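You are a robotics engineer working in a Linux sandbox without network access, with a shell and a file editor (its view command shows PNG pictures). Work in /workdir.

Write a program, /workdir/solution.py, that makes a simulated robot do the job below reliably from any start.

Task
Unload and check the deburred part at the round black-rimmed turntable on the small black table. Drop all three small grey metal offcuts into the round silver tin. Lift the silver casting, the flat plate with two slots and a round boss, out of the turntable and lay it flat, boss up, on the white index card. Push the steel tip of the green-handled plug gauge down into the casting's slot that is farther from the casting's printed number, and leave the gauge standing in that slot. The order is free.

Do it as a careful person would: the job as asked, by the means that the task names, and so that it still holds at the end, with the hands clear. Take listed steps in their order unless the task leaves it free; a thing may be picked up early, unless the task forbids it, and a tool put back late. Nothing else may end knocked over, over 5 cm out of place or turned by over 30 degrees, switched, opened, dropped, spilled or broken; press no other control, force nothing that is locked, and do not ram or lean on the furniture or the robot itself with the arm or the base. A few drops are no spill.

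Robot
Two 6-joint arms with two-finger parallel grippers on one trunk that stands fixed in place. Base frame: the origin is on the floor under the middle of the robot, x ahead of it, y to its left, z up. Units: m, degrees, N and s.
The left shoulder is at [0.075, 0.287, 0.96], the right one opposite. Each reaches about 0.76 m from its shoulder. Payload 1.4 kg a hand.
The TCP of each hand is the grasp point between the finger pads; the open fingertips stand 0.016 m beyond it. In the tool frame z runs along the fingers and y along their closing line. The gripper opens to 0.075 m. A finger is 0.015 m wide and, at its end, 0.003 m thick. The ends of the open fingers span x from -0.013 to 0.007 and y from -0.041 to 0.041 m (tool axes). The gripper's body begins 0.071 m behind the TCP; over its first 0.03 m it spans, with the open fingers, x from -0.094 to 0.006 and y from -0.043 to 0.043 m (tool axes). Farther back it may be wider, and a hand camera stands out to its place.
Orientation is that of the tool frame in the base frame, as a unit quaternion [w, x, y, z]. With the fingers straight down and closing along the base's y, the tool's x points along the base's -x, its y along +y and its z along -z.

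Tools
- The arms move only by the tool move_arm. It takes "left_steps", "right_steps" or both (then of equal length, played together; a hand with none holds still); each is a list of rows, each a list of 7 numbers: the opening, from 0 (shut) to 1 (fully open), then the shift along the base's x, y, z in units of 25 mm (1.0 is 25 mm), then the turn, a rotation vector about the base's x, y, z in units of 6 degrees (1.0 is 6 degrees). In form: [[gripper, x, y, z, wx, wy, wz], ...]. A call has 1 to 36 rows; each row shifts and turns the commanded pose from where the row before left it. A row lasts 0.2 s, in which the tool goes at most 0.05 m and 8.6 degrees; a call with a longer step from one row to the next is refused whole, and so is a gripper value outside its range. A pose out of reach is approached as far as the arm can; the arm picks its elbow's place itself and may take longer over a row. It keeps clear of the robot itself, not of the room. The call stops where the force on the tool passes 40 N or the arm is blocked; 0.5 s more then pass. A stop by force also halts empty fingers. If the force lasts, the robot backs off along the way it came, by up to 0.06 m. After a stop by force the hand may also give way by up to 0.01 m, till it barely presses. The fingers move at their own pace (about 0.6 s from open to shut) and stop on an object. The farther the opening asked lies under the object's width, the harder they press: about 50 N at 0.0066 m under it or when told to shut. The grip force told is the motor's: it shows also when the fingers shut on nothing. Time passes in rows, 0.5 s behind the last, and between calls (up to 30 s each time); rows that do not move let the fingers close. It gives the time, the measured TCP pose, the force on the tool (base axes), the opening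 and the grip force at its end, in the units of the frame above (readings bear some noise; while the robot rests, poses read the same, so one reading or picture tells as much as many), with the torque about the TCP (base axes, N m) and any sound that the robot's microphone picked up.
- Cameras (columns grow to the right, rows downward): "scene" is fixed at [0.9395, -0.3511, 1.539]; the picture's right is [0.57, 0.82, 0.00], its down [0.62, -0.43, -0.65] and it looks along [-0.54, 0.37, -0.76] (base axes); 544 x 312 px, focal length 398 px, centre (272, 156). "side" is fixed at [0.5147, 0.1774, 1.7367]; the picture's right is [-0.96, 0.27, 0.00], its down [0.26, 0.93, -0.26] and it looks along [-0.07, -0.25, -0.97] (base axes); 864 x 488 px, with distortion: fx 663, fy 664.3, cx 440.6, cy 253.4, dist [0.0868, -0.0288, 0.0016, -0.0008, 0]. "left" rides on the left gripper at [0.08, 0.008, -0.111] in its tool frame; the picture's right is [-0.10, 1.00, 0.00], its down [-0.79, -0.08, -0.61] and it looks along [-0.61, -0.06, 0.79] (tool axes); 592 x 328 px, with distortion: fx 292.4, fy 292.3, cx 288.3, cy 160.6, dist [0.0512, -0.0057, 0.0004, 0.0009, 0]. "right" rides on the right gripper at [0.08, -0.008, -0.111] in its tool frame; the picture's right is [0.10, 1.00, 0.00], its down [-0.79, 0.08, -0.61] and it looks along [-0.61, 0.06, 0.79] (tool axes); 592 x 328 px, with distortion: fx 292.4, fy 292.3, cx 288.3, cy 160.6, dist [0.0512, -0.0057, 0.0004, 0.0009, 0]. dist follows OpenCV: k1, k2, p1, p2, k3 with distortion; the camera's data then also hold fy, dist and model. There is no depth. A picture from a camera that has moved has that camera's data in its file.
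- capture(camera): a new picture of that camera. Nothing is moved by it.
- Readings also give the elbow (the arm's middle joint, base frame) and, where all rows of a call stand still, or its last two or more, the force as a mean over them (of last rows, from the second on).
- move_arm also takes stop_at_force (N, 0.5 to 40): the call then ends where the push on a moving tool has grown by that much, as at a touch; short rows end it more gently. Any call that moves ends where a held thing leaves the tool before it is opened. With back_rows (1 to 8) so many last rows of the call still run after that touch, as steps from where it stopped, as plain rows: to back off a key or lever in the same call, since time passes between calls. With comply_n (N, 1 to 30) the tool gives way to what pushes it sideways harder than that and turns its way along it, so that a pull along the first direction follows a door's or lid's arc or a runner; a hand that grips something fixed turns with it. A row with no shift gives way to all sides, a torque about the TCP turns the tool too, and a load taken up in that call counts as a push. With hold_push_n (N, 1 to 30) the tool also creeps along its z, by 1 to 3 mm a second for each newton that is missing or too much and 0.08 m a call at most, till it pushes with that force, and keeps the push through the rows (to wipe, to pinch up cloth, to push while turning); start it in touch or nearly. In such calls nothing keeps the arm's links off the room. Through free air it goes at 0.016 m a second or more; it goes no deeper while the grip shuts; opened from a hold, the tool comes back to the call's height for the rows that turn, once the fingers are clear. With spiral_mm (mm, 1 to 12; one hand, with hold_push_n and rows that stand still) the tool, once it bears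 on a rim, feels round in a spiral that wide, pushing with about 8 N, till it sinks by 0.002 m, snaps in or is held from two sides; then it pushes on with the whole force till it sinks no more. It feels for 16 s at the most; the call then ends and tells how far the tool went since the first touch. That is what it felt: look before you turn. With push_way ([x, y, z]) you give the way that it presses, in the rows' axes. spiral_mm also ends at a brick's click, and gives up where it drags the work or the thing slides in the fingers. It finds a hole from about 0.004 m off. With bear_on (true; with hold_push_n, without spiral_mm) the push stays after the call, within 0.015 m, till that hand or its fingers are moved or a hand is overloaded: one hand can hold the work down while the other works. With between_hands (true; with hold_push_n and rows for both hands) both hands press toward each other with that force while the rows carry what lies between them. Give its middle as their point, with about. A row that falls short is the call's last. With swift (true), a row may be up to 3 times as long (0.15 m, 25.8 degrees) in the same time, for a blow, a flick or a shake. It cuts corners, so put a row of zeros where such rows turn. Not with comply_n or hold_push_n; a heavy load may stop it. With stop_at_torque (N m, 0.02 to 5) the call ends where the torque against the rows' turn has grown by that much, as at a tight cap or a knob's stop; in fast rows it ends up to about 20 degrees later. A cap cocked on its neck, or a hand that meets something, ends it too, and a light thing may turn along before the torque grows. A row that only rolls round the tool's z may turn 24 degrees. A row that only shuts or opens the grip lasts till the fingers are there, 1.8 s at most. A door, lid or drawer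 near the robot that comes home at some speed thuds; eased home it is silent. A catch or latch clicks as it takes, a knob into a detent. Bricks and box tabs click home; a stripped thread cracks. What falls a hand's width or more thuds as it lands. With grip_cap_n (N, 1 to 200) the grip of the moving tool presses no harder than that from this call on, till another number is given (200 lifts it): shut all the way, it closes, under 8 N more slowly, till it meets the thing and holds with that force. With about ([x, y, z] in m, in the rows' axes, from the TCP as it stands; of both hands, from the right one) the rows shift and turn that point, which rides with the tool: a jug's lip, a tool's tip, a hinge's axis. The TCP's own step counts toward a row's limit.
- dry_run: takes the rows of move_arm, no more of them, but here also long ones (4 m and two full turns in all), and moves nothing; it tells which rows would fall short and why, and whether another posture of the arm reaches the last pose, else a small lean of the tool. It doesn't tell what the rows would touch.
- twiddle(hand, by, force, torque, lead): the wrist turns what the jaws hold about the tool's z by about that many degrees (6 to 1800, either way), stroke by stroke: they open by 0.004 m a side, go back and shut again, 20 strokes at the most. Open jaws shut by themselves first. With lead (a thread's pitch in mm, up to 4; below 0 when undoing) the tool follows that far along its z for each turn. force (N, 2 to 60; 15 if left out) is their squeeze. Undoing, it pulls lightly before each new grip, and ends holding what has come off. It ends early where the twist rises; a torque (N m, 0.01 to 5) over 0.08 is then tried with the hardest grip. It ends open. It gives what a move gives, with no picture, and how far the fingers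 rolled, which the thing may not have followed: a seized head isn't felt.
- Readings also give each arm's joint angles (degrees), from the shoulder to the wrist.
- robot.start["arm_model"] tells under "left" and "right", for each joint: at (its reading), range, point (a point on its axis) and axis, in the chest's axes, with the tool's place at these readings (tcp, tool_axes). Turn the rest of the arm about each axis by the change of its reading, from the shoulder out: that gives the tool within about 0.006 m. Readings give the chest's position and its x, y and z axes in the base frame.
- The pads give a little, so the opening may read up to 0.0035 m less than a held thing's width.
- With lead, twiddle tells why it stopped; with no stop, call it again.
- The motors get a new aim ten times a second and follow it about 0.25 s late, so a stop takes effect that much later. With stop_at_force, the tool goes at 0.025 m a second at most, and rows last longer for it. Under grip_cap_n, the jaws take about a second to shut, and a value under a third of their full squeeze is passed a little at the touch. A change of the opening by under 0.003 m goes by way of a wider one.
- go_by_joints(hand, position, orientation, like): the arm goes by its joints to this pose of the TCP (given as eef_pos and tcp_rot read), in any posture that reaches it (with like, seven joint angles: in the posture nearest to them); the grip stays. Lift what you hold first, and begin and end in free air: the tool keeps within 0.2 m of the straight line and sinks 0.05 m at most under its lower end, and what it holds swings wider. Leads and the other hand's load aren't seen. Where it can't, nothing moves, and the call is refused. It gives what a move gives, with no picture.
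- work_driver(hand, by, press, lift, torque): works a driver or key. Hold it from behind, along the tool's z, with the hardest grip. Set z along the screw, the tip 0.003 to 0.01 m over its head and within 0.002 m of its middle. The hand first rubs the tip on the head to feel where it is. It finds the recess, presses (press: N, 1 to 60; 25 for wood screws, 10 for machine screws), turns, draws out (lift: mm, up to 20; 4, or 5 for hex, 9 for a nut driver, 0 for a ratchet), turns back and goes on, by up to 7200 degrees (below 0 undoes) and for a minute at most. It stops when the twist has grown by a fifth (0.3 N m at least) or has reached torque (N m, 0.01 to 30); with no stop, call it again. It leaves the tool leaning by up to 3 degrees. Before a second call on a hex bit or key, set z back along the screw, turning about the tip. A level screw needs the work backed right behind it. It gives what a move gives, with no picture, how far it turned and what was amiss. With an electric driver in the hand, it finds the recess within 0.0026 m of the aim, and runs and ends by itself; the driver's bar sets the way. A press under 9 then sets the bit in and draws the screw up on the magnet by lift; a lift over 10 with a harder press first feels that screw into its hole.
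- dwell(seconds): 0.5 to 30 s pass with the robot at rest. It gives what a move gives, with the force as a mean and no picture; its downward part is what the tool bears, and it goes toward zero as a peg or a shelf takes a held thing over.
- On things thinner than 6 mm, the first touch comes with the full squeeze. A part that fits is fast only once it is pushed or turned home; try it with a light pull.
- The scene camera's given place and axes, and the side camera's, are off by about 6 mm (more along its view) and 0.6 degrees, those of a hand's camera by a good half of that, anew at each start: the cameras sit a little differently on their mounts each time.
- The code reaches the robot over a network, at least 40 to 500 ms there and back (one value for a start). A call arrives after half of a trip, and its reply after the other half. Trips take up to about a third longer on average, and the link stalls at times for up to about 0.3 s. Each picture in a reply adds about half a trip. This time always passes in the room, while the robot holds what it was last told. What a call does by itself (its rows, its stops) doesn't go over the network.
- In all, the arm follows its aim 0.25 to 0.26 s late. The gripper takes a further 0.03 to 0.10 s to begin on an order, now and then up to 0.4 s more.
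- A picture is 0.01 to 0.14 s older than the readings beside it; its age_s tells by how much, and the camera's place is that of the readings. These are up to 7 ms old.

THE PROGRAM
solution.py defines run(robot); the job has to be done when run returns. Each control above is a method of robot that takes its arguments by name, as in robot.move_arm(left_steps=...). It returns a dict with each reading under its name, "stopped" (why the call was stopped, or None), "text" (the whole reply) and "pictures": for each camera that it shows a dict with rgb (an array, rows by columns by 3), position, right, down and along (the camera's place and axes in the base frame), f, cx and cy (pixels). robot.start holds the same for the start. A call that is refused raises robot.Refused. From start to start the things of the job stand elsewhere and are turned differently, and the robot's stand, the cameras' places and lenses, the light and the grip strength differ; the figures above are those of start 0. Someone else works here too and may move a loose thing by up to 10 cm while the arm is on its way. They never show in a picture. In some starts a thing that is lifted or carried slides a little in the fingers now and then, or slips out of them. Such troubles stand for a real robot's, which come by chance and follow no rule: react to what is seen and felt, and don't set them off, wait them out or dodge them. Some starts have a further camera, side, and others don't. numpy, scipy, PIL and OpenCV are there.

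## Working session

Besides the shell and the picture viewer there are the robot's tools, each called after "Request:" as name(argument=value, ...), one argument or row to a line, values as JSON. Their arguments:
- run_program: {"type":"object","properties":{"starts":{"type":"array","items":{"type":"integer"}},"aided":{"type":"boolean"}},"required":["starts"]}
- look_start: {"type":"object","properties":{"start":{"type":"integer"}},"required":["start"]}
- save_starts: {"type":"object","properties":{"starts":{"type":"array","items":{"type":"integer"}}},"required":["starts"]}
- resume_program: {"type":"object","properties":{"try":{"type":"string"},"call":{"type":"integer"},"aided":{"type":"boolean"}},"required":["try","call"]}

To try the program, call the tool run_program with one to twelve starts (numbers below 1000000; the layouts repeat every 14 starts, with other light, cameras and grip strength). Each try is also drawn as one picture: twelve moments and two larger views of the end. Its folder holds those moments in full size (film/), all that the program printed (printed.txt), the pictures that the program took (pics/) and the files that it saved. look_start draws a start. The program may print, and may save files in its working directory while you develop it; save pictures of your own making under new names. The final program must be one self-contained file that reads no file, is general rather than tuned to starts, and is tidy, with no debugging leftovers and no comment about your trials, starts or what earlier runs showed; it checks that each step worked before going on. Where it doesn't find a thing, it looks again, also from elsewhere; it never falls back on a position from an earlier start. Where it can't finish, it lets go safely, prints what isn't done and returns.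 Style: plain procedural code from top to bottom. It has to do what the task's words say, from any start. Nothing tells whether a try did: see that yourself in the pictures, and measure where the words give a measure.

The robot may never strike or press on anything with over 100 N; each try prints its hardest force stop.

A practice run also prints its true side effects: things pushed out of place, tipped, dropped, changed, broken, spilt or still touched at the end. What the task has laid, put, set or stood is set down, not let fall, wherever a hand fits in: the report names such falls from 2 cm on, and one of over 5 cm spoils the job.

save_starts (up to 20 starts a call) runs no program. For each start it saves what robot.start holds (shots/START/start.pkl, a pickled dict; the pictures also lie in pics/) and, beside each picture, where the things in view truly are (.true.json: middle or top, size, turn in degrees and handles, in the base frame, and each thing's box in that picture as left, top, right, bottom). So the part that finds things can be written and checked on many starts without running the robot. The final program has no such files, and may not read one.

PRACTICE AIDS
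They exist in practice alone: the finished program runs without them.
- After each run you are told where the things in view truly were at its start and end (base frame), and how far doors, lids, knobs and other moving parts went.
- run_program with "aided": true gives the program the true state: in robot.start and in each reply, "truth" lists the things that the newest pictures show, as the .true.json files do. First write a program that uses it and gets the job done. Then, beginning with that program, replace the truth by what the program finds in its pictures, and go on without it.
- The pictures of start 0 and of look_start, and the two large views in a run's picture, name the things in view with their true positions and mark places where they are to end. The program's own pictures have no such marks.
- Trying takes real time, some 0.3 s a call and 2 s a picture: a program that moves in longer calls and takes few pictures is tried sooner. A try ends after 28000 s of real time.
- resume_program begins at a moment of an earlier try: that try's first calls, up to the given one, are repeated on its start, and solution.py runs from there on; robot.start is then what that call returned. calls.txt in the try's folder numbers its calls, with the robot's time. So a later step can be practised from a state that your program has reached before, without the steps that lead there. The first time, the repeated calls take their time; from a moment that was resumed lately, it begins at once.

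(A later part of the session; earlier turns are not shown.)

```bash
cd /workdir; ls runs; for n in 008 009; do sed -n '/>> place_casting/,$p' runs/$n*/dbg.txt | cut -c1-200; done
```

```text
002_start0
003_start0
004_start1
005_start0
006_start0
007_start0
008_start1
008_start11
008_start9
[87]  >> place_casting
[87]   plan_casting_grasp 5.9s ['left', '[654. 105. 826.] az -50 lean 60 side 4']
[88]   travel left True n 1 to [270. 201. 980.] miss [ 0.4 -0.8  0.6] [-0.6 -0.5  0.1] F [ 3.7 -1.7  2.4] w 23.7
[89]   travel right True n 1 to [ 492. -165.  837.] miss [-3.3 -0.6 -5.6] [-0.5  1.2 -0.3] F [-4.8 -1.5  2. ] w 74.9
[90]    travel left True n 1 to [637. 124. 871.] miss [-1.4  0.9 -4.3] [0.5 0.5 0.3] F [-10.3   2.    1.7] w 23.7
[91]    view left e [-1.9  6.4  0.6] [ 0.1 -1.2 -0.3] d [ 6.  -1.8  2.5] [-0.7 -0.3 -0.4]  tab 0.43/138 cas 0.82/208 tin 0.85/79 car 0.86/19 gau 0.66/53
[95]    move_straight left True n 1 to [645. 115. 846.] miss [-0.1  0.4 -0.2] [ 0.1  0.1 -0.2] F [-2.4  0.9  1.3] w 65.2
[96]    view left e [-1.2  8.3  0.6] [-0.2 -1.3 -0.2] d [-0.3  1.8 -0.4] [-0.3 -0.1  0.1]  tab 0.45/106 cas 0.81/395 tin 0.89/163 car 0.24/7 gau 0.65/23
[98]    move_straight left True n 2 to [653. 105. 827.] miss [-0.7 -0.2 -1.3] [0.1 0.3 0.1] F [ 3.4 -0.1 -0.4] w 65.2
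[98]   approach -> True
[99]   close_on casting True w 39.8 err[-1.1  0.6 -0.2] yaw -135/-135.0 tilt 3.9/3 F [ 3.8 -0.7 -0.2]
[105]   move_straight left False n 6 to [647. 107. 842.] miss [-8.4  2.4 -7.9] [-0.   3.5  0.1] F [-5.9  1.2 -4.9] w 39.9
[106]   view left e [-4.2  9.8 -0.7] [ 0.2 -0.4 -0.1] d [ 2.3 -0.2 10.8] [ 0.  -0.7  0.1]  tab 0.23/106 cas 0.12/464 tin 0.92/140 car 0.12/14 gau 0.53/40
[107]   view right e [-1.1  2.4 -3.9] [ 1.3  2.5 -1.1] d [1.4 0.2 0.5] [-0.1 -0.1 -0. ]  tab 0.65/503 cas 0.36/31 tin 0.64/75 car 1.03/63 gau 0.57/53
[109]   measure_load True sup ['0.86/464', '0.55/32', '0.35/126', '0.24/101'] err[-2.8  2.7  1.1] yaw -133/-135.0 tilt 10.2/10 grip [-4.3  0.1  5.6] [ -1.6 -12.6   0.6] w 39.9
[109]   >> set_down_casting
[109]    plan_casting_place 4.4s ['[ 584. -107.  774.] az -35 lean 47 side -1']
[111]    travel left True n 2 to [ 584. -107.  854.] miss [-4.7  1.9 -5.3] [ 1.   1.6 -0.2] F [-14.7  12.5  -6.6] w 39.9
[112]    view right e [-1.   2.3 -3.9] [ 1.4  2.5 -1.1] d [ 0.1 -0.1  0. ] [0.  0.1 0. ]  tab 0.61/454 cas 0.21/105 tin 0.79/75 car 1.01/63 gau 0.56/51
[113]    view left e [-0.5  9.9 -2.4] [ 1.   0.3 -0.4] d [-3.7 -0.6 -3.4] [-0.3  0.6 -0.1]  tab 0.60/61 cas 0.67/464 car 0.87/24 gau 0.66/46
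[115]    measure_load True sup ['0.29/107', '0.81/460', '0.81/122', '0.83/70'] err[-0.1 -0.4  2.2] yaw -122/-122.0 tilt 3.3/3 grip [-0.1  0.5  0.7] [1.7 1.  0.7] w 39.9
[115]    plan_casting_place 4.8s ['[ 584. -107.  774.] az -34 lean 48 side -1']
[118]    move_straight left True n 3 to [ 584. -107.  786.] miss [-2.   1.6 -2.1] [0.6 0.6 0.3] F [ 4.3 -3.8 -5.5] w 39.8
[119]    view right e [-0.9  2.3 -4. ] [ 1.4  2.5 -1. ] d [ 0.1  0.  -0.1] [ 0. -0.  0.]  tab 0.66/328 cas 0.33/133 tin 0.74/57 gau 0.59/51
[120]    view left e [ 0.2 10.4 -4.5] [ 1.1  0.2 -1. ] d [-1.   0.5 -2.4] [-0.1 -0.1 -0.6]  tab 0.54/236 cas 0.22/460 gau 0.54/89
[120]    measure_load True sup ['0.70/134', '0.82/462'] err[-1.4 -1.6  1.3] yaw -119/-119.0 tilt 8.0/7 grip [ 3.3 -2.2 -5.3] [-0.8  7.2 -1. ] w 39.8
[121]    move_straight left True n 1 to [ 586. -106.  770.] miss [-1.   1.8  4.2] [ 0.8  0.5 -0.2] F [ 6.3 -6.5 -7.2] w 39.8
[121]   set_down_casting -> True
[123]   move_straight left True n 1 to [ 578. -102.  845.] miss [11.6 -7.8 46.5] [-3.1 -5.4 -0.3] F [ 0.9  1.  -1.4] w 64.5
[124]   view left e [ 0.8  8.7 -3. ] [ 0.9 -0.9 -0.4] d [-0.2 -0.4  0.7] [-0.1 -0.1 -0.1]  tab 0.43/28
[125]   view right e [-0.9  2.3 -4. ] [ 1.4  2.5 -1.1] d [ 0.   0.  -0.1] [-0. -0. -0.]  tab 0.64/477 cas 0.77/192 tin 0.68/76 gau 0.59/50
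[127]  place_casting -> None
[127]  clock 318s real 538s cpu 101s
[0]  offset [-4.2  7.9  0. ]
[0]  mount [  77.3    6.5 -105.2]
[0]  mount [  79.6   -8.6 -106.1]
[0]  >> survey
[1]   travel right True n 1 to [ 504. -247.  863.] miss [-1.7  1.6  0.7] [ 0.   0.3 -0.2] F [-6.2 -1.5  0.6] w 75.0
[2]   view right e [-2.7  8.2  1.3] [ 1.4 -2.5 -1.7] d [ 6.7  9.4 10.7] [ 1.7 -5.1 -1.7]  tab 0.70/297 cas 0.74/181 tin 0.88/121 car 1.03/82 gau 0.62/52
[3]   travel right True n 1 to [ 502. -120.  857.] miss [ 3.5 -0.4  1. ] [ 0.2 -0.2 -0. ] F [-10.8  -5.   -1.2] w 75.0
[4]   view right e [-3.1 10.   1.9] [ 1.8 -2.1 -1.6] d [-0.4  0.9  0.1] [-0.  -0.2 -0.1]  tab 0.67/538 cas 0.71/93 tin 0.81/208 car 1.04/100
[5]   travel right True n 1 to [ 270. -420.  980.] miss [-2.5  1.2 -2.6] [0.1 0.2 0.1] F [-3.1  1.8 -3.7] w 75.0
[6]   travel left True n 1 to [491.  91. 858.] miss [ 1.8 -1.2  2.4] [-0.2 -0.5  0.1] F [-5.2  2.   0.2] w 74.8
[7]   view left e [-4.1  5.8 -0.4] [ 1.5 -0.8  0.2] d [ 4.9  1.4 11.3] [ 0.3 -3.2  0.2]  tab 0.66/381 cas 0.83/214 tin 0.92/183 car 0.90/32 gau 0.76/41
[9]  survey
[9]    . table [651.  38. 740.] sure 0.00 unseen
[9]    . casting [649.  37. 819.] sure 0.87 err[-0.5 -1.  -0.3] yaw -135/-135.0 tilt 3.8/3
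[9]    . tin [495. -45. 765.] sure 0.83 err[ 0.3  0.  -0.1] yaw -0/-135.0 tilt 0.1/0
[9]    . card [ 586. -152.  740.] sure 1.00 err[ 0.1  0.3 -0.6] yaw 55/-126.0 tilt 0.1/0
[9]    . gauge [ 520. -279.  747.] sure 0.63 err[ 0.8 -0.7  0.1] yaw 3/-85.0 tilt 90.0/90
[9]    . offcut [ 506. -219.  744.] sure 0.59 err[ 1.3  0.2 -0.2] yaw -131/-135.0 tilt 0.0/0
[9]    . offcut [519.  59. 744.] sure 0.54 err[-0.1 -0.2 -0.1] yaw 138/134.0 tilt 0.0/0
[9]    . offcut [ 632. -205.  744.] sure 0.47 err[-0.6  1.1 -0. ] yaw -36/-41.0 tilt 0.0/0
[9]  >> clear_offcuts
[9]   plan_offcut_grasp 1.6s ['right', '[516.  58. 762.] az -222 lean -8 side -12', 0.034]
[10]   travel left True n 1 to [270.  98. 980.] miss [-2.2  0.3 -1.8] [ 0.1  0.2 -0.1] F [ 3.2 -2.2  1.2] w 74.8
[11]     !! None right hand out of reach, approached as far as the arm can: row 21 (row 21: the arm would meet the other arm; short by 0.006 m and 1.0 degrees)
[11]    travel right False n 1 to [509.  56. 822.] miss [ 3.3 -5.5  9.2] [ 0.9 -0.6 -1.7] F [-5.3 -6.   0.2] w 75.0
[11]   approach -> False
[11]   plan_offcut_grasp 1.4s ['right', '[516.  58. 762.] az -222 lean -8 side -12', 0.034]
[12]     !! None right hand out of reach, approached as far as the arm can: row 1 (row 1: the arm would meet the other arm; short by 0.004 m and 1.0 degrees)
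[12]    travel right False n 1 to [509.  56. 822.] miss [ 3.3 -5.5  9.2] [ 0.9 -0.6 -1.7] F [-4.9 -6.   0.7] w 75.0
[12]   approach -> False
[12]   plan_offcut_grasp 1.4s ['right', '[516.  58. 762.] az -222 lean -8 side -12', 0.034]
[13]     !! None right hand out of reach, approached as far as the arm can: row 1 (row 1: the arm would meet the other arm; short by 0.004 m and 1.0 degrees)
[13]    travel right False n 1 to [509.  56. 822.] miss [ 3.3 -5.4  9.1] [ 0.9 -0.6 -1.7] F [-5.2 -3.8  0.1] w 75.0
[13]   approach -> False
[13]   plan_offcut_grasp 1.3s ['right', '[516.  58. 762.] az -222 lean -8 side -12', 0.034]
[14]     !! None right hand out of reach, approached as far as the arm can: row 1 (row 1: the arm would meet the other arm; short by 0.003 m and 0.0 degrees)
[14]    travel right False n 1 to [509.  56. 822.] miss [ 3.3 -5.2  8.8] [ 0.9 -0.6 -1.7] F [-5.2 -6.2  0.2] w 75.0
[14]   approach -> False
[14]   plan_offcut_grasp 1.3s ['right', '[516.  58. 762.] az -222 lean -8 side -12', 0.034]
[15]     !! None right hand out of reach, approached as far as the arm can: row 2 (row 2: the arm would meet the other arm; short by 0.009 m and 2.0 degrees)
[15]    travel right False n 1 to [509.  56. 822.] miss [ 3.3 -5.2  8.8] [ 0.9 -0.6 -1.7] F [-5.2 -5.1  0.9] w 75.0
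[15]   approach -> False
[15]   plan_offcut_grasp 1.4s ['right', '[516.  58. 762.] az -222 lean -8 side -12', 0.034]
[16]     !! None right hand out of reach, approached as far as the arm can: row 2 (row 2: the arm would meet the other arm; short by 0.009 m and 2.0 degrees)
[16]    travel right False n 1 to [509.  56. 822.] miss [ 3.4 -5.1  8.8] [ 0.9 -0.6 -1.7] F [-4.8 -5.2 -0.5] w 75.0
[16]   approach -> False
[16]   plan_offcut_grasp 1.2s ['right', '[516.  58. 762.] az -222 lean -8 side -12', 0.034]
[17]     !! None right hand out of reach, approached as far as the arm can: row 2 (row 2: the arm would meet the other arm; short by 0.009 m and 2.0 degrees)
[17]    travel right False n 1 to [509.  56. 822.] miss [ 3.4 -5.   8.8] [ 0.9 -0.6 -1.7] F [-5.1 -4.7  0.7] w 75.0
[17]   approach -> False
[17]   plan_offcut_grasp 1.2s ['right', '[516.  58. 762.] az -222 lean -8 side -12', 0.034]
[18]     !! None right hand out of reach, approached as far as the arm can: row 2 (row 2: the arm would meet the other arm; short by 0.009 m and 2.0 degrees)
[18]    travel right False n 1 to [509.  56. 822.] miss [ 3.4 -5.   8.7] [ 0.9 -0.6 -1.7] F [-4.4 -5.5  0.4] w 75.0
[18]   approach -> False
[18]   plan_offcut_grasp 1.3s ['right', '[516.  58. 762.] az -222 lean -8 side -12', 0.034]
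[19]     !! None right hand out of reach, approached as far as the arm can: row 2 (row 2: the arm would meet the other arm; short by 0.009 m and 2.0 degrees)
[19]    travel right False n 1 to [509.  56. 822.] miss [ 3.4 -5.   8.7] [ 0.8 -0.7 -1.7] F [-4.3 -4.6  0.2] w 75.0
[19]   approach -> False
[19]   plan_offcut_grasp 1.3s ['right', '[516.  58. 762.] az -222 lean -8 side -12', 0.034]
[20]     !! None right hand out of reach, approached as far as the arm can: row 2 (row 2: the arm would meet the other arm; short by 0.009 m and 2.0 degrees)
[20]    travel right False n 1 to [509.  56. 822.] miss [ 3.7 -5.1  8.9] [ 0.8 -0.7 -1.7] F [-3.7 -4.6  0.4] w 75.0
[20]   approach -> False
[20]   plan_offcut_grasp 1.4s ['right', '[516.  58. 762.] az -222 lean -8 side -12', 0.034]
[21]     !! None right hand out of reach, approached as far as the arm can: row 1 (row 1: the arm would meet the other arm; short by 0.004 m and 1.0 degrees)
[21]    travel right False n 1 to [509.  56. 822.] miss [ 3.7 -5.1  8.8] [ 0.8 -0.7 -1.7] F [-4.3 -4.8 -0.2] w 75.0
[21]   approach -> False
[21]   plan_offcut_grasp 1.4s ['right', '[516.  58. 762.] az -222 lean -8 side -12', 0.034]
[22]     !! None right hand out of reach, approached as far as the arm can: row 2 (row 2: the arm would meet the other arm; short by 0.009 m and 2.0 degrees)
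[22]    travel right False n 1 to [509.  56. 822.] miss [ 3.7 -5.1  8.8] [ 0.8 -0.7 -1.7] F [-4.6 -4.5  0.2] w 75.0
[22]   approach -> False
[22]  clear_offcuts -> None
[22]  >> place_casting
[22]   plan_casting_grasp 17.2s ['left', '[615.   2. 826.] az 4 lean 48 side 2']
[23]   travel right True n 1 to [ 546. -326.  841.] miss [ 0.1 -1.4 -0.4] [-0.9 -0.3  0.4] F [-10.7   4.1  -0.5] w 75.0
[24]    travel left True n 1 to [595.  -0. 871.] miss [2.  1.7 1.2] [-0.1 -0.1 -0.1] F [ 5.8 -5.   1.8] w 74.8
[25]    view left e [-6.1  5.7 -1.3] [ 1.2 -0.7  0.6] d [-1.8 -0.4  0.2] [-0.4 -0.5 -0.1]  tab 0.66/205 cas 0.87/256
[29]    move_straight left True n 1 to [606.   1. 846.] miss [-1.5 -1.7  0.3] [-0.3  0.1 -0.3] F [-2.1  0.2  1.7] w 65.2
[30]    view left e [-6.3  5.3 -1.3] [ 1.2 -0.9  0.5] d [-0.3 -0.5  0.1] [ 0.  -0.2 -0.1]  tab 0.60/271 cas 0.79/322 car 0.84/19
[33]    move_straight left True n 3 to [615.   2. 827.] miss [-0.8  0.5 -0.2] [0.  0.4 0.1] F [-5.1  4.  -0.7] w 65.2
[33]   approach -> True
[34]   close_on casting True w 39.2 err[-0.9 -1.  -0.3] yaw -135/-135.0 tilt 3.6/3 F [ 0.3 -0.4  0.5]
[37]   move_straight left True n 3 to [609.   5. 845.] miss [-5.2  2.2 -1.5] [ 0.5  1.5 -0.1] F [ 7.9 -3.8 -6.4] w 38.8
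[38]   view left e [-7.1  6.7 -4.3] [ 1.6 -0.5  0.6] d [ 2.9 -0.8  8.5] [-0.5 -1.   0.2]  tab 0.58/240 cas -0.07/320 car 0.82/18
[39]   view right e [-4.6  6.7  3.1] [ 0.3 -1.4 -1.3] d [-1.3  2.1  0.9] [-0.6 -0.2  0. ]  tab 0.71/379 cas 0.24/82 tin 0.65/57 car 0.98/63 gau 0.59/87 off 0.51/31 off 0.61/24
[41]   measure_load True sup ['0.70/271', '0.74/83', '0.82/117', '0.70/37'] err[-0.  -0.2  0.5] yaw -136/-137.0 tilt 12.9/13 grip [ 7.6 -0.1  4. ] [ 2.  13.4  1.3] w 38.8
[41]   >> set_down_casting
[41]    plan_casting_place 4.6s ['[ 513. -151.  775.] az -14 lean 58 side 0']
[44]    travel left True n 3 to [ 513. -151.  855.] miss [-2.8  3.1 -5.9] [ 0.9  1.4 -0.1] F [ 5.  -5.5 -8.2] w 38.5
[45]    view right e [-4.7  6.7  3.1] [ 0.3 -1.5 -1.3] d [-0.1 -0.   0. ] [-0. -0. -0.]  tab 0.67/355 cas 0.09/140 tin 0.31/47 car 0.19/63 gau 0.58/87 off 0.47/31 off 0.63/24
[46]    view left e [-8.2  6.6 -5.5] [ 1.5 -0.7  0.9] d [-1.9 -1.3  0.4] [ 0.  -0.2  0. ]  tab 0.45/308 cas -0.01/270 car 0.31/43 gau 0.59/36 off 0.42/26
[48]    measure_load False sup ['0.10/137', '-0.01/270', '0.17/105', '0.12/101'] err[ 3.6  1.  22. ] yaw -155/-153.0 tilt 1.5/34 grip [0. 0. 0.] [-0.  0.  0.] w 38.5
[48]    plan_casting_place 5.6s ['[ 513. -151.  775.] az -14 lean 58 side 0']
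[49]    travel left True n 1 to [ 513. -151.  855.] miss [-3.8  3.  -3.1] [ 1.2  1.3 -0.1] F [ 2.9 -4.5 -8. ] w 38.5
[50]    view right e [-4.7  6.6  3.1] [ 0.2 -1.5 -1.4] d [-0.1 -0.  -0. ] [-0.  0. -0.]  tab 0.66/359 cas 0.14/139 tin 0.32/57 car 0.21/63 gau 0.56/88 off 0.46/31 off 0.65/24
[51]    view left e [-8.8  5.7 -5.5] [ 1.5 -0.7  1. ] d [-0.6 -0.8 -0.1] [ 0.  -0.1  0.1]  tab 0.42/307 cas -0.01/270 car 0.25/41 gau 0.59/32 off 0.39/26
[53]    measure_load False sup ['0.14/139', '-0.01/270', '0.18/105', '0.12/101'] err[ 4.8  1.5 22.4] yaw -155/-153.0 tilt 1.7/34 grip [0. 0. 0.] [-0.  0.  0.] w 38.5
[53]    plan_casting_place 4.5s ['[ 513. -151.  775.] az -14 lean 58 side 0']
[54]    travel left True n 1 to [ 513. -151.  855.] miss [-3.9  3.6 -2.8] [ 1.6  1.3 -0.2] F [ 10.6 -12.2  -8.5] w 38.5
[55]    view right e [-4.8  6.6  3.1] [ 0.2 -1.5 -1.3] d [-0.  -0.1 -0.1] [-0.  0.  0.]  tab 0.64/357 cas 0.13/140 tin 0.34/57 car 0.21/63 gau 0.52/88 off 0.45/31 off 0.67/24
[56]    view left e [-8.7  5.2 -5.6] [ 1.5 -0.8  1.1] d [ 0.  -0.5 -0.1] [ 0.  -0.   0.1]  tab 0.40/308 cas -0.01/270 car 0.23/41 gau 0.60/34 off 0.43/26
[58]    measure_load False sup ['0.15/140', '-0.01/270', '0.17/105', '0.08/101'] err[ 4.4  0.4 21.8] yaw -155/-153.0 tilt 2.0/35 grip [0. 0. 0.] [-0.  0.  0.] w 38.5
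[58]    plan_casting_place 4.7s ['[ 513. -151.  775.] az -14 lean 58 side 0']
[63]    travel left True n 5 to [ 513. -151.  855.] miss [-2.5  3.6 -1.9] [1.3 1.2 0.1] F [-4.2  4.9 -5. ] w 38.5
[64]    view right e [-4.8  6.5  3. ] [ 0.2 -1.5 -1.3] d [-0. -0. -0.] [0. 0. 0.]  tab 0.65/362 cas 0.14/139 tin 0.36/57 car 0.22/63 gau 0.54/90 off 0.46/31 off 0.65/24
[65]    view left e [-8.7  5.2 -5.6] [ 1.5 -0.7  1.1] d [0. 0. 0.] [0. 0. 0.] NOT REGISTERED tab 0.23/315 cas -0.01/270 car 0.13/40 gau 0.16/28 off 0.34/26
[67]    measure_load False sup ['0.14/139', '-0.01/270', '0.20/105', '0.10/101'] err[ 3.7  1.1 20.8] yaw -155/-153.0 tilt 1.8/35 grip [0. 0. 0.] [-0.  0.  0.] w 38.5
[67]    plan_casting_place 3.8s ['[ 513. -151.  775.] az -14 lean 58 side 0']
[73]    travel left True n 6 to [ 513. -151.  855.] miss [-3.3  5.3 -4.7] [ 1.8  1.3 -0. ] F [ 3.3 -4.6 -6.9] w 38.5
[74]    view right e [-4.8  6.4  3. ] [ 0.2 -1.5 -1.3] d [-0.  -0.1 -0. ] [-0. -0. -0.]  tab 0.65/359 cas 0.15/140 tin 0.34/51 car 0.21/63 gau 0.60/93 off 0.45/31 off 0.65/24
[75]    view left e [-8.7  5.  -5.4] [ 1.5 -0.8  1.1] d [ 0.  -0.2  0.1] [ 0.  -0.   0.1]  tab 0.39/301 cas -0.00/270 car 0.26/43 gau 0.57/41 off 0.42/26
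[77]    measure_load False sup ['0.14/140', '-0.00/270', '0.17/105', '0.09/100'] err[ 3.8 -0.5 22.3] yaw -155/-153.0 tilt 2.2/35 grip [0. 0. 0.] [-0.  0.  0.] w 38.5
[77]    plan_casting_place 5.0s ['[ 513. -151.  775.] az -14 lean 58 side 0']
[80]    move_straight left True n 3 to [ 513. -151.  787.] miss [-1.4  0.7 -2.7] [ 0.4  0.9 -0.2] F [-2.6  3.3 -6.1] w 38.5
[81]    view right e [-4.8  6.4  3. ] [ 0.2 -1.5 -1.4] d [-0.  -0.1 -0. ] [ 0. -0. -0.]  tab 0.67/344 cas 0.45/172 tin 0.32/9 car 0.21/34 gau 0.62/96 off 0.46/31 off 0.65/24
[82]    view left e [-7.6  6.7 -4.9] [ 1.2 -0.6  0.8] d [0.8 0.6 0.5] [-0.3  0.1 -0.3]  tab 0.58/104 cas 0.31/254 tin 0.71/64 car 0.24/13 gau 0.71/85 off 0.56/49
[82]    measure_load True sup ['0.87/174', '0.66/268'] err[-0.3  0.1 -0.1] yaw -159/-159.0 tilt 3.7/4 grip [ 2.5 -2.7  2.4] [3.  2.7 1.6] w 38.5
[83]    move_straight left True n 1 to [ 512. -151.  772.] miss [-2.  -5.6  5.4] [-1.4  1.  -1.3] F [-4.2  4.2  0.9] w 38.5
[83]   set_down_casting -> True
[85]   move_straight left True n 1 to [ 492. -156.  838.] miss [12.5 -9.1 39.2] [-4.  -3.9  0.4] F [ 3.1 -3.1 -1.4] w 65.3
[86]   view left e [-7.6  5.7 -2.7] [ 1.3 -0.8  1.5] d [ 0.4  1.5 -0.4] [0.4 0.  0.4]  tab 0.61/140
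[87]   view right e [-4.8  6.3  2.9] [ 0.3 -1.5 -1.4] d [-0.  -0.1 -0. ] [ 0. -0. -0.]  tab 0.65/357 cas 0.48/209 tin 0.64/51 car 0.24/24 gau 0.60/96 off 0.45/31 off 0.62/24
[89]  place_casting -> None
[89]  clock 227s real 458s cpu 121s
[0]  offset [-3.5  6.8  0. ]
[0]  mount [  82.7    9.4 -113. ]
[0]  mount [  77.7  -13.2 -107.7]
[0]  >> survey
[1]   travel right True n 1 to [ 447. -174.  864.] miss [-0.6  2.3  1. ] [ 0.5  0.2 -0.2] F [-5.4 -2.3 -1. ] w 74.9
[2]   view right e [-0.7  6.1 -1.8] [-0.5 -1.6  0.7] d [7.8 8.8 5.7] [ 0.2 -3.8  0.7]  tab 0.69/387 cas 0.52/35 tin 0.78/151 car 1.03/76 gau 0.67/49
[3]   travel right True n 1 to [445. -46. 861.] miss [ 0.5 -0.4  0.7] [-0.  -0.3 -0. ] F [-7.  -3.6 -0.8] w 74.9
[4]   view right e [-0.3  6.2 -1.9] [-0.4 -1.5  0.7] d [ 1.1 -0.2  0.1] [-0.1 -0.1  0.2]  tab 0.65/485 cas 0.76/111 tin 0.82/189 car 1.03/104
[5]   travel right True n 1 to [ 270. -420.  980.] miss [-0.1 -0.7 -1.9] [-0.   0.3 -0.1] F [-1.6  1.3 -1.9] w 74.9
[6]   travel left True n 1 to [454. 141. 859.] miss [1.  0.2 1.6] [0.4 0.1 0.2] F [-6.9  2.  -0.7] w 74.7
[7]   view left e [ 0.4  4.1 -0.1] [ 1.2 -0.2 -2.1] d [8.5 0.9 7.8] [ 0.3 -2.5 -2.1]  tab 0.75/241 cas 0.50/213 tin 0.80/203 car 0.82/20 gau 0.53/29
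[9]  survey
[9]    . table [582. 107. 740.] sure 0.00 unseen
[9]    . casting [580. 106. 818.] sure 0.88 err[-0.1 -0.8 -1.1] yaw -135/-135.0 tilt 3.5/3
[9]    . tin [426.  23. 765.] sure 0.76 err[ 1.7 -2.   0. ] yaw -1/-135.0 tilt 0.2/0
[9]    . card [529. -59. 740.] sure 1.00 err[ 1.1 -1.4 -0.8] yaw 119/-61.0 tilt 0.1/0
[9]    . gauge [ 450. -210.  747.] sure 0.62 err[ 0.3 -0.5  0. ] yaw -12/-85.0 tilt 90.0/90
[9]    . offcut [ 518. -148.  744.] sure 0.65 err[ 0.8 -1.2 -0.1] yaw 75/71.0 tilt 0.0/0
[9]    . offcut [411. 132. 744.] sure 0.62 err[ 1.  -1.  -0.1] yaw 5/2.0 tilt 0.0/0
[9]    . offcut [466. -97. 744.] sure 0.61 err[ 1.7 -1.5 -0.1] yaw 137/135.0 tilt 0.0/0
[9]  >> clear_offcuts
[9]   plan_offcut_grasp 1.1s ['left', '[409. 132. 758.] az 5 lean 8 side 0', 0.034]
[10]    travel left True n 1 to [405. 131. 818.] miss [-2.1 -1.4 -3.6] [-0.4  0.2 -0.2] F [ 3.9 -1.4 -0.3] w 74.7
[11]    view left e [-1.4  6.5  0.5] [ 1.6 -0.7 -2. ] d [-1.   1.4  0.7] [ 0.3 -0.5 -0.1]  tab 0.78/374 cas 0.59/41 tin 0.88/207 car 0.96/42 off 0.49/38 off 0.28/14
[15]    move_straight left True n 1 to [407. 132. 778.] miss [-0.  -0.1  3.7] [-0.1 -0.2 -0. ] F [ 0.2 -0.6  2.4] w 34.4
[16]    view left e [-2.1  5.9  0.7] [ 1.5 -0.8 -2.2] d [-0.8 -0.6 -0. ] [-0.1 -0.2 -0.3]  tab 0.77/334 tin 0.86/206 car 0.95/32 off 0.62/43
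[18]    move_straight left True n 2 to [408. 132. 758.] miss [ 0.4  0.1 -0.6] [-0.  -0.  -0.1] F [1.7 0.6 2.3] w 33.9
[18]   approach -> True
[19]   close_on offcut True w 12.1 err[ 0.4 -1.9 -0.1] yaw 5/3.0 tilt 0.0/0 F [-0.6  0.4  2. ]
[20]   move_straight left True n 1 to [404. 131. 818.] miss [-1.9  0.2 -3.5] [ 0.2  0.5 -0.1] F [-0.2  0.1 -1.6] w 12.1
[20]    plan_drop 1.1s ['[423.  24. 783.] az -37 lean 16 side 0', 0.04]
[21]    travel left True n 1 to [423.  24. 823.] miss [-1.7  1.7 -3.5] [0.3 0.6 0. ] F [-4.7  3.   0.7] w 12.1
[22]    view left e [0.  6.2 0.7] [ 1.8 -0.9 -1.5] d [1.7 0.6 1.5] [ 0.4 -0.1  0.3]  tab 0.61/370 cas 0.84/277 tin 0.84/221 car 0.71/17 gau 0.68/59 off 0.44/18 off 0.49/26
[23]    move_straight left True n 1 to [423.  25. 783.] miss [-0.5 -1.8  2.3] [ 0.1 -0.1 -0.2] F [-1.1  1.9  2.3] w 12.1
[25]    move_straight left True n 1 to [423.  25. 823.] miss [-0.8  1.3 -0.1] [ 0.2 -0.  -0. ] F [-0.8  0.3 -1.8] w 23.7
[25]   drop_in_tin -> True
[25]   plan_offcut_grasp 1.0s ['right', '[466. -97. 758.] az -223 lean 0 side 0', 0.034]
[26]   travel left True n 1 to [270. 167. 980.] miss [-1.4 -0.4  1. ] [-0.1  0.2 -0.5] F [ 4.6 -1.9  1.6] w 23.7
[27]    travel right True n 1 to [466. -97. 817.] miss [1.6 0.7 1.4] [-0.1  0.   0.1] F [-4.1 -3.3 -0.2] w 74.9
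[28]    view right e [-1.5  8.6  0.5] [-0.5 -1.2  0.4] d [-1.7  1.9  1.2] [-0.6 -0.3 -0.4]  tab 0.62/225 cas 0.80/84 tin 0.61/55 car 1.05/78 gau 0.62/28 off 0.00/42
[30]    MISSING offcut err[ 6.7 68.5 -0.1] yaw 137/130.0 tilt 0.0/0
[30]   approach -> False
[30]   plan_offcut_grasp 1.0s ['right', '[ 518. -148.  758.] az 75 lean 0 side 0', 0.034]
[31]    travel right True n 1 to [ 518. -148.  817.] miss [ 0.8 -0.8  1.5] [ 0.  -0.2  0.4] F [-6.7 -2.3  0.8] w 74.9
[32]    view right e [-2.4  9.4  0.1] [-0.7 -1.5  0.7] d [-2.1  2.2  0.8] [-0.3 -0.2  0.1]  tab 0.57/374 car 1.06/92 off 0.62/42 off 0.49/44
[36]    move_straight right True n 1 to [ 517. -149.  778.] miss [-1.5 -0.   0.7] [-0.3 -0.1  0.1] F [0.  0.2 1.4] w 33.6
[37]    view right e [-2.3  9.7  0. ] [-0.7 -1.3  0.7] d [-0.5  0.5 -0. ] [-0.   0.2  0. ]  tab 0.55/346 tin 0.44/4 car 0.98/29 off 0.57/49 off 0.46/53
[39]    move_straight right True n 2 to [ 517. -149.  758.] miss [-0.5 -0.8 -1. ] [ 0.1 -0.  -0.2] F [11.2  3.9 -2.2] w 33.6
[39]   approach -> True
[40]   close_on offcut True w 12.3 err[ 0.7 -1.3 -0.1] yaw 74/72.0 tilt 0.0/1 F [5.2 1.9 0.8]
[41]   move_straight right True n 1 to [ 517. -149.  816.] miss [ 0.9 -1.4 -2.1] [ 0.  -0.1 -0. ] F [-4.7 -1.5 -1.5] w 12.3
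[41]    plan_drop 0.4s ['[423.  20. 772.] az 41 lean 16 side 0', 0.05]
[42]    travel right True n 1 to [423.  20. 822.] miss [0.5 0.6 1. ] [ 0.1 -0.1  0.1] F [ 2.5  0.5 -0.7] w 12.3
[43]    view right e [-1.1  6.5 -1.5] [-0.5 -1.5  0.7] d [ 0.3 -0.8 -0.2] [-0.2 -0.   0.3]  tab 0.63/430 cas 0.77/55 tin 0.82/235 car 1.06/99 off 0.24/18
[44]    move_straight right True n 1 to [422.  21. 771.] miss [-0.1  0.9 -0.3] [-0.   0.1 -0.3] F [-5.9 -5.4  1. ] w 12.3
[46]    move_straight right True n 1 to [422.  21. 821.] miss [-0.7 -0.4 -5. ] [-0.2  0.3  0. ] F [ 0.2  0.6 -3.3] w 23.8
[46]   drop_in_tin -> True
[46]   plan_offcut_grasp 1.0s ['right', '[ 461. -165.  758.] az -43 lean 0 side 0', 0.034]
[47]    travel right True n 1 to [ 461. -165.  817.] miss [ 2.  -1.  -0.5] [-0.  -0.5  0.2] F [-0.9  0.1  0.7] w 23.8
[48]    view right e [-2.1  7.3 -1.2] [-1.1 -1.5  0.9] d [-0.9  1.7  0.4] [-0.2 -0.2  0.2]  tab 0.79/332 car 1.06/97 gau 0.72/80 off 0.56/39
[52]    move_straight right True n 1 to [ 461. -166.  777.] miss [-1.8 -0.9  1.4] [ 0.2  0.3 -0.1] F [-1.7  0.1  0.7] w 34.3
[53]    view right e [-2.5  7.7 -0.6] [-1.2 -1.4  0.7] d [-0.8  0.5  0.6] [-0.1  0.1 -0.2]  tab 0.82/261 car 1.07/101 gau 0.74/74 off 0.53/46
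[55]    move_straight right True n 2 to [ 461. -166.  757.] miss [ 0.7  0.3 -1. ] [-0.2 -0.1 -0.3] F [ 4.9  0.8 -1.6] w 34.3
[55]   approach -> True
[56]   close_on offcut True w 12.2 err[ 2.4  0.3 -0. ] yaw 138/135.0 tilt 0.0/0 F [4.9 0.6 0.3]
[57]   move_straight right True n 1 to [ 460. -167.  817.] miss [-1.  -0.2 -0. ] [-0.  -0.1  0.1] F [ 0.3  0.8 -1.5] w 12.2
[57]    plan_drop 0.9s ['[424.  20. 782.] az 41 lean 16 side 0', 0.04]
[58]    travel right True n 1 to [424.  20. 822.] miss [ 2.  -1.1  1.9] [-0.1 -0.2 -0.1] F [-2.4 -3.2 -0.6] w 12.2
[59]    view right e [-1.   6.5 -1.2] [-0.5 -1.5  0.7] d [ 0.1 -0.1  0.3] [ 0.  -0.  -0.1]  tab 0.61/433 cas 0.76/66 tin 0.84/236 car 1.06/101 off 0.20/19
[60]    move_straight right True n 1 to [424.  20. 782.] miss [1.1 0.7 1.9] [ 0.3 -0.3 -0.1] F [ 0.3 -1.1  1.4] w 12.2
[62]    move_straight right True n 1 to [424.  20. 822.] miss [-2.3 -1.6 -5.6] [-0.4  0.4  0.1] F [ 0.2 -0.4 -3.4] w 24.3
[62]   drop_in_tin -> True
[62]  clear_offcuts -> None
[62]  >> place_casting
[62]   plan_casting_grasp 9.7s ['left', '[546.  71. 826.] az -57 lean 49 side 3']
[64]   travel right True n 1 to [ 370. -141.  839.] miss [-0.3 -0.6 -0.2] [-0.1 -0.1  0. ] F [-0.9  0.9 -1.4] w 74.8
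[65]    travel left True n 1 to [534.  88. 871.] miss [-0.5  2.2 -2.5] [0.2 0.4 0.5] F [-6.5  2.3  0.5] w 23.7
[66]    view left e [-0.8  3.9 -2. ] [ 2.  -1.1 -0.8] d [ 0.6 -0.1  0.8] [ 0.3 -0.3 -0.2]  tab 0.50/174 cas 0.77/260 tin 0.83/93 car 0.91/46 gau 0.67/54
[70]    move_straight left True n 1 to [541.  78. 846.] miss [ 1.6 -0.   1.3] [-0.4 -0.3  0.2] F [-7.6  1.9  1.1] w 65.3
[71]    view left e [-0.6  4.6 -2.1] [ 2.  -1.2 -0.6] d [ 0.2  0.7 -0.1] [-0.  -0.1  0.1]  tab 0.49/134 cas 0.79/421 tin 0.79/116 car 0.90/48 gau 0.63/60
[73]    move_straight left True n 2 to [546.  71. 826.] miss [ 0.5 -0.4 -0.4] [ 0.4 -0.1 -0.1] F [-0.1  0.2  1.8] w 65.3
[73]   approach -> True
[74]   close_on casting True w 39.1 err[-0.4 -1.3 -1.3] yaw -135/-135.0 tilt 3.3/3 F [-0.5  0.6  3.2]
[80]   move_straight left True n 6 to [541.  72. 846.] miss [-7.5  2.5 -3.9] [ 0.8  2.2 -0. ] F [ 4.6 -1.5 -8. ] w 38.3
[81]   view left e [-2.   4.7 -5.8] [ 2.  -1.2 -0.6] d [ 3.8 -2.   5.7] [-0.4 -1.3 -0. ]  tab 0.52/68 cas 0.16/435 tin 0.81/128 car 0.86/32 gau 0.65/56
[82]   view right e [-1.4  6.6  2.8] [-0.8 -1.6  0.2] d [1.4 0.6 2.9] [-0.2 -0.3  0.4]  tab 0.68/512 cas 0.26/33 tin 0.84/138 car 1.03/73 gau 0.42/22
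[84]   measure_load False sup ['0.16/435', '0.26/33', '0.29/115', '0.63/81'] err[ 2.9 -4.4  6.3] yaw -135/-132.0 tilt 3.3/20 grip [-0.  0.  0.] [ 0. -0.  0.] w 38.3
[84]   >> set_down_casting
[84]    plan_casting_place 4.5s ['[ 529. -128.  776.] az -8 lean 50 side 0']
[86]    travel left True n 2 to [ 529. -128.  856.] miss [-4.2 -2.2 -4.4] [ 0.6  1.  -0.5] F [ 0.9 -1.1 -8.7] w 38.2
[87]    view right e [-1.4  6.6  2.8] [-0.8 -1.6  0.2] d [0.  0.  0.1] [0. 0. 0.]  tab 0.63/489 cas 0.35/161 tin 0.91/137 car 1.02/73 gau 0.48/24
[88]    view left e [-2.3  6.  -7. ] [ 2.8 -0.4 -0.8] d [0. 0. 0.] [0. 0. 0.] NOT REGISTERED tab 0.07/92 cas 0.13/435
[90]    measure_load False sup ['0.35/161', '0.13/435', '0.28/90', '0.47/47'] err[ 5.4 -2.2  6.3] yaw -85/-83.0 tilt 1.1/24 grip [-0.  0.  0.] [ 0. -0.  0.] w 38.2
[90]    plan_casting_place 3.8s ['[ 529. -128.  776.] az -8 lean 50 side 0']
[92]    travel left True n 2 to [ 529. -128.  856.] miss [-3.   1.6 -5.5] [0.6 0.7 0.5] F [ 6.1 -6.4 -5.9] w 38.2
[93]    view right e [-1.3  6.6  2.9] [-0.8 -1.5  0.3] d [ 0.1 -0.1  0. ] [0. 0. 0.]  tab 0.64/480 cas 0.37/161 tin 0.88/136 car 1.02/73 gau 0.48/24
[94]    view left e [-2.4  6.  -6.9] [ 2.8 -0.4 -0.8] d [0. 0. 0.] [0. 0. 0.] NOT REGISTERED tab 0.04/103 cas 0.12/435
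[96]    measure_load True sup ['0.48/166', '0.38/421', '0.33/82', '0.74/45'] err[ 2.1 -0.3  2. ] yaw -82/-82.0 tilt 9.8/25 grip [ 2.8 -2.3  2.5] [ 1.  -9.2 -6.2] w 38.2
[96]    plan_casting_place 4.3s ['[ 502. -121.  773.] az -26 lean 40 side 5']
[97]    move_straight left True n 1 to [ 502. -121.  785.] miss [0.7 1.6 2.7] [0.3 0.1 0.6] F [-3.9  4.  -4.1] w 38.2
[98]    view right e [-1.3  6.6  2.9] [-0.8 -1.5  0.3] d [-0.  0.  0.] [0. 0. 0.]  tab 0.69/340 cas 0.38/179 tin 0.79/70 car 0.23/16 gau 0.48/27
[99]    view left e [-4.7  5.9 -6.4] [ 0.8  0.1 -1.1] d [-2.3 -1.1 -0.1] [-1.7  0.8 -0.1]  tab 0.47/254 cas 0.36/421 gau 0.71/94
[99]    measure_load True sup ['0.25/198', '0.80/350'] err[-2.5  2.3 -3.1] yaw -98/-100.0 tilt 14.0/17 grip [0.3 3.6 3.7] [ -5.9 -13.6   1.2] w 38.2
[100]    move_straight left True n 1 to [ 506. -124.  772.] miss [-8.  10.2  3.2] [-0.3 -1.5 -0.3] F [-4.8  4.  -2.4] w 38.2
[100]   set_down_casting -> True
[102]   move_straight left True n 1 to [ 496. -112.  835.] miss [13.4 -9.5 37.5] [-3.  -4.5 -0.4] F [ 7.7 -7.   0.8] w 65.1
[103]   view left e [-3.1  7.1 -1.7] [ 2.  -1.2 -1.2] d [-0.5  3.2  0.6] [ 0.9 -0.7 -0.1]  tab 0.66/366 cas 0.42/16 car 0.72/7 gau 0.47/9
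[104]   view right e [-1.3  6.6  2.8] [-0.8 -1.5  0.3] d [-0. -0. -0.] [ 0. -0.  0.]  tab 0.65/468 cas 0.36/225 tin 0.85/130 gau 0.44/28
[106]  place_casting -> None
[106]  clock 219s real 434s cpu 93ssed: can't read runs/009*/dbg.txt: No such file or directory
```

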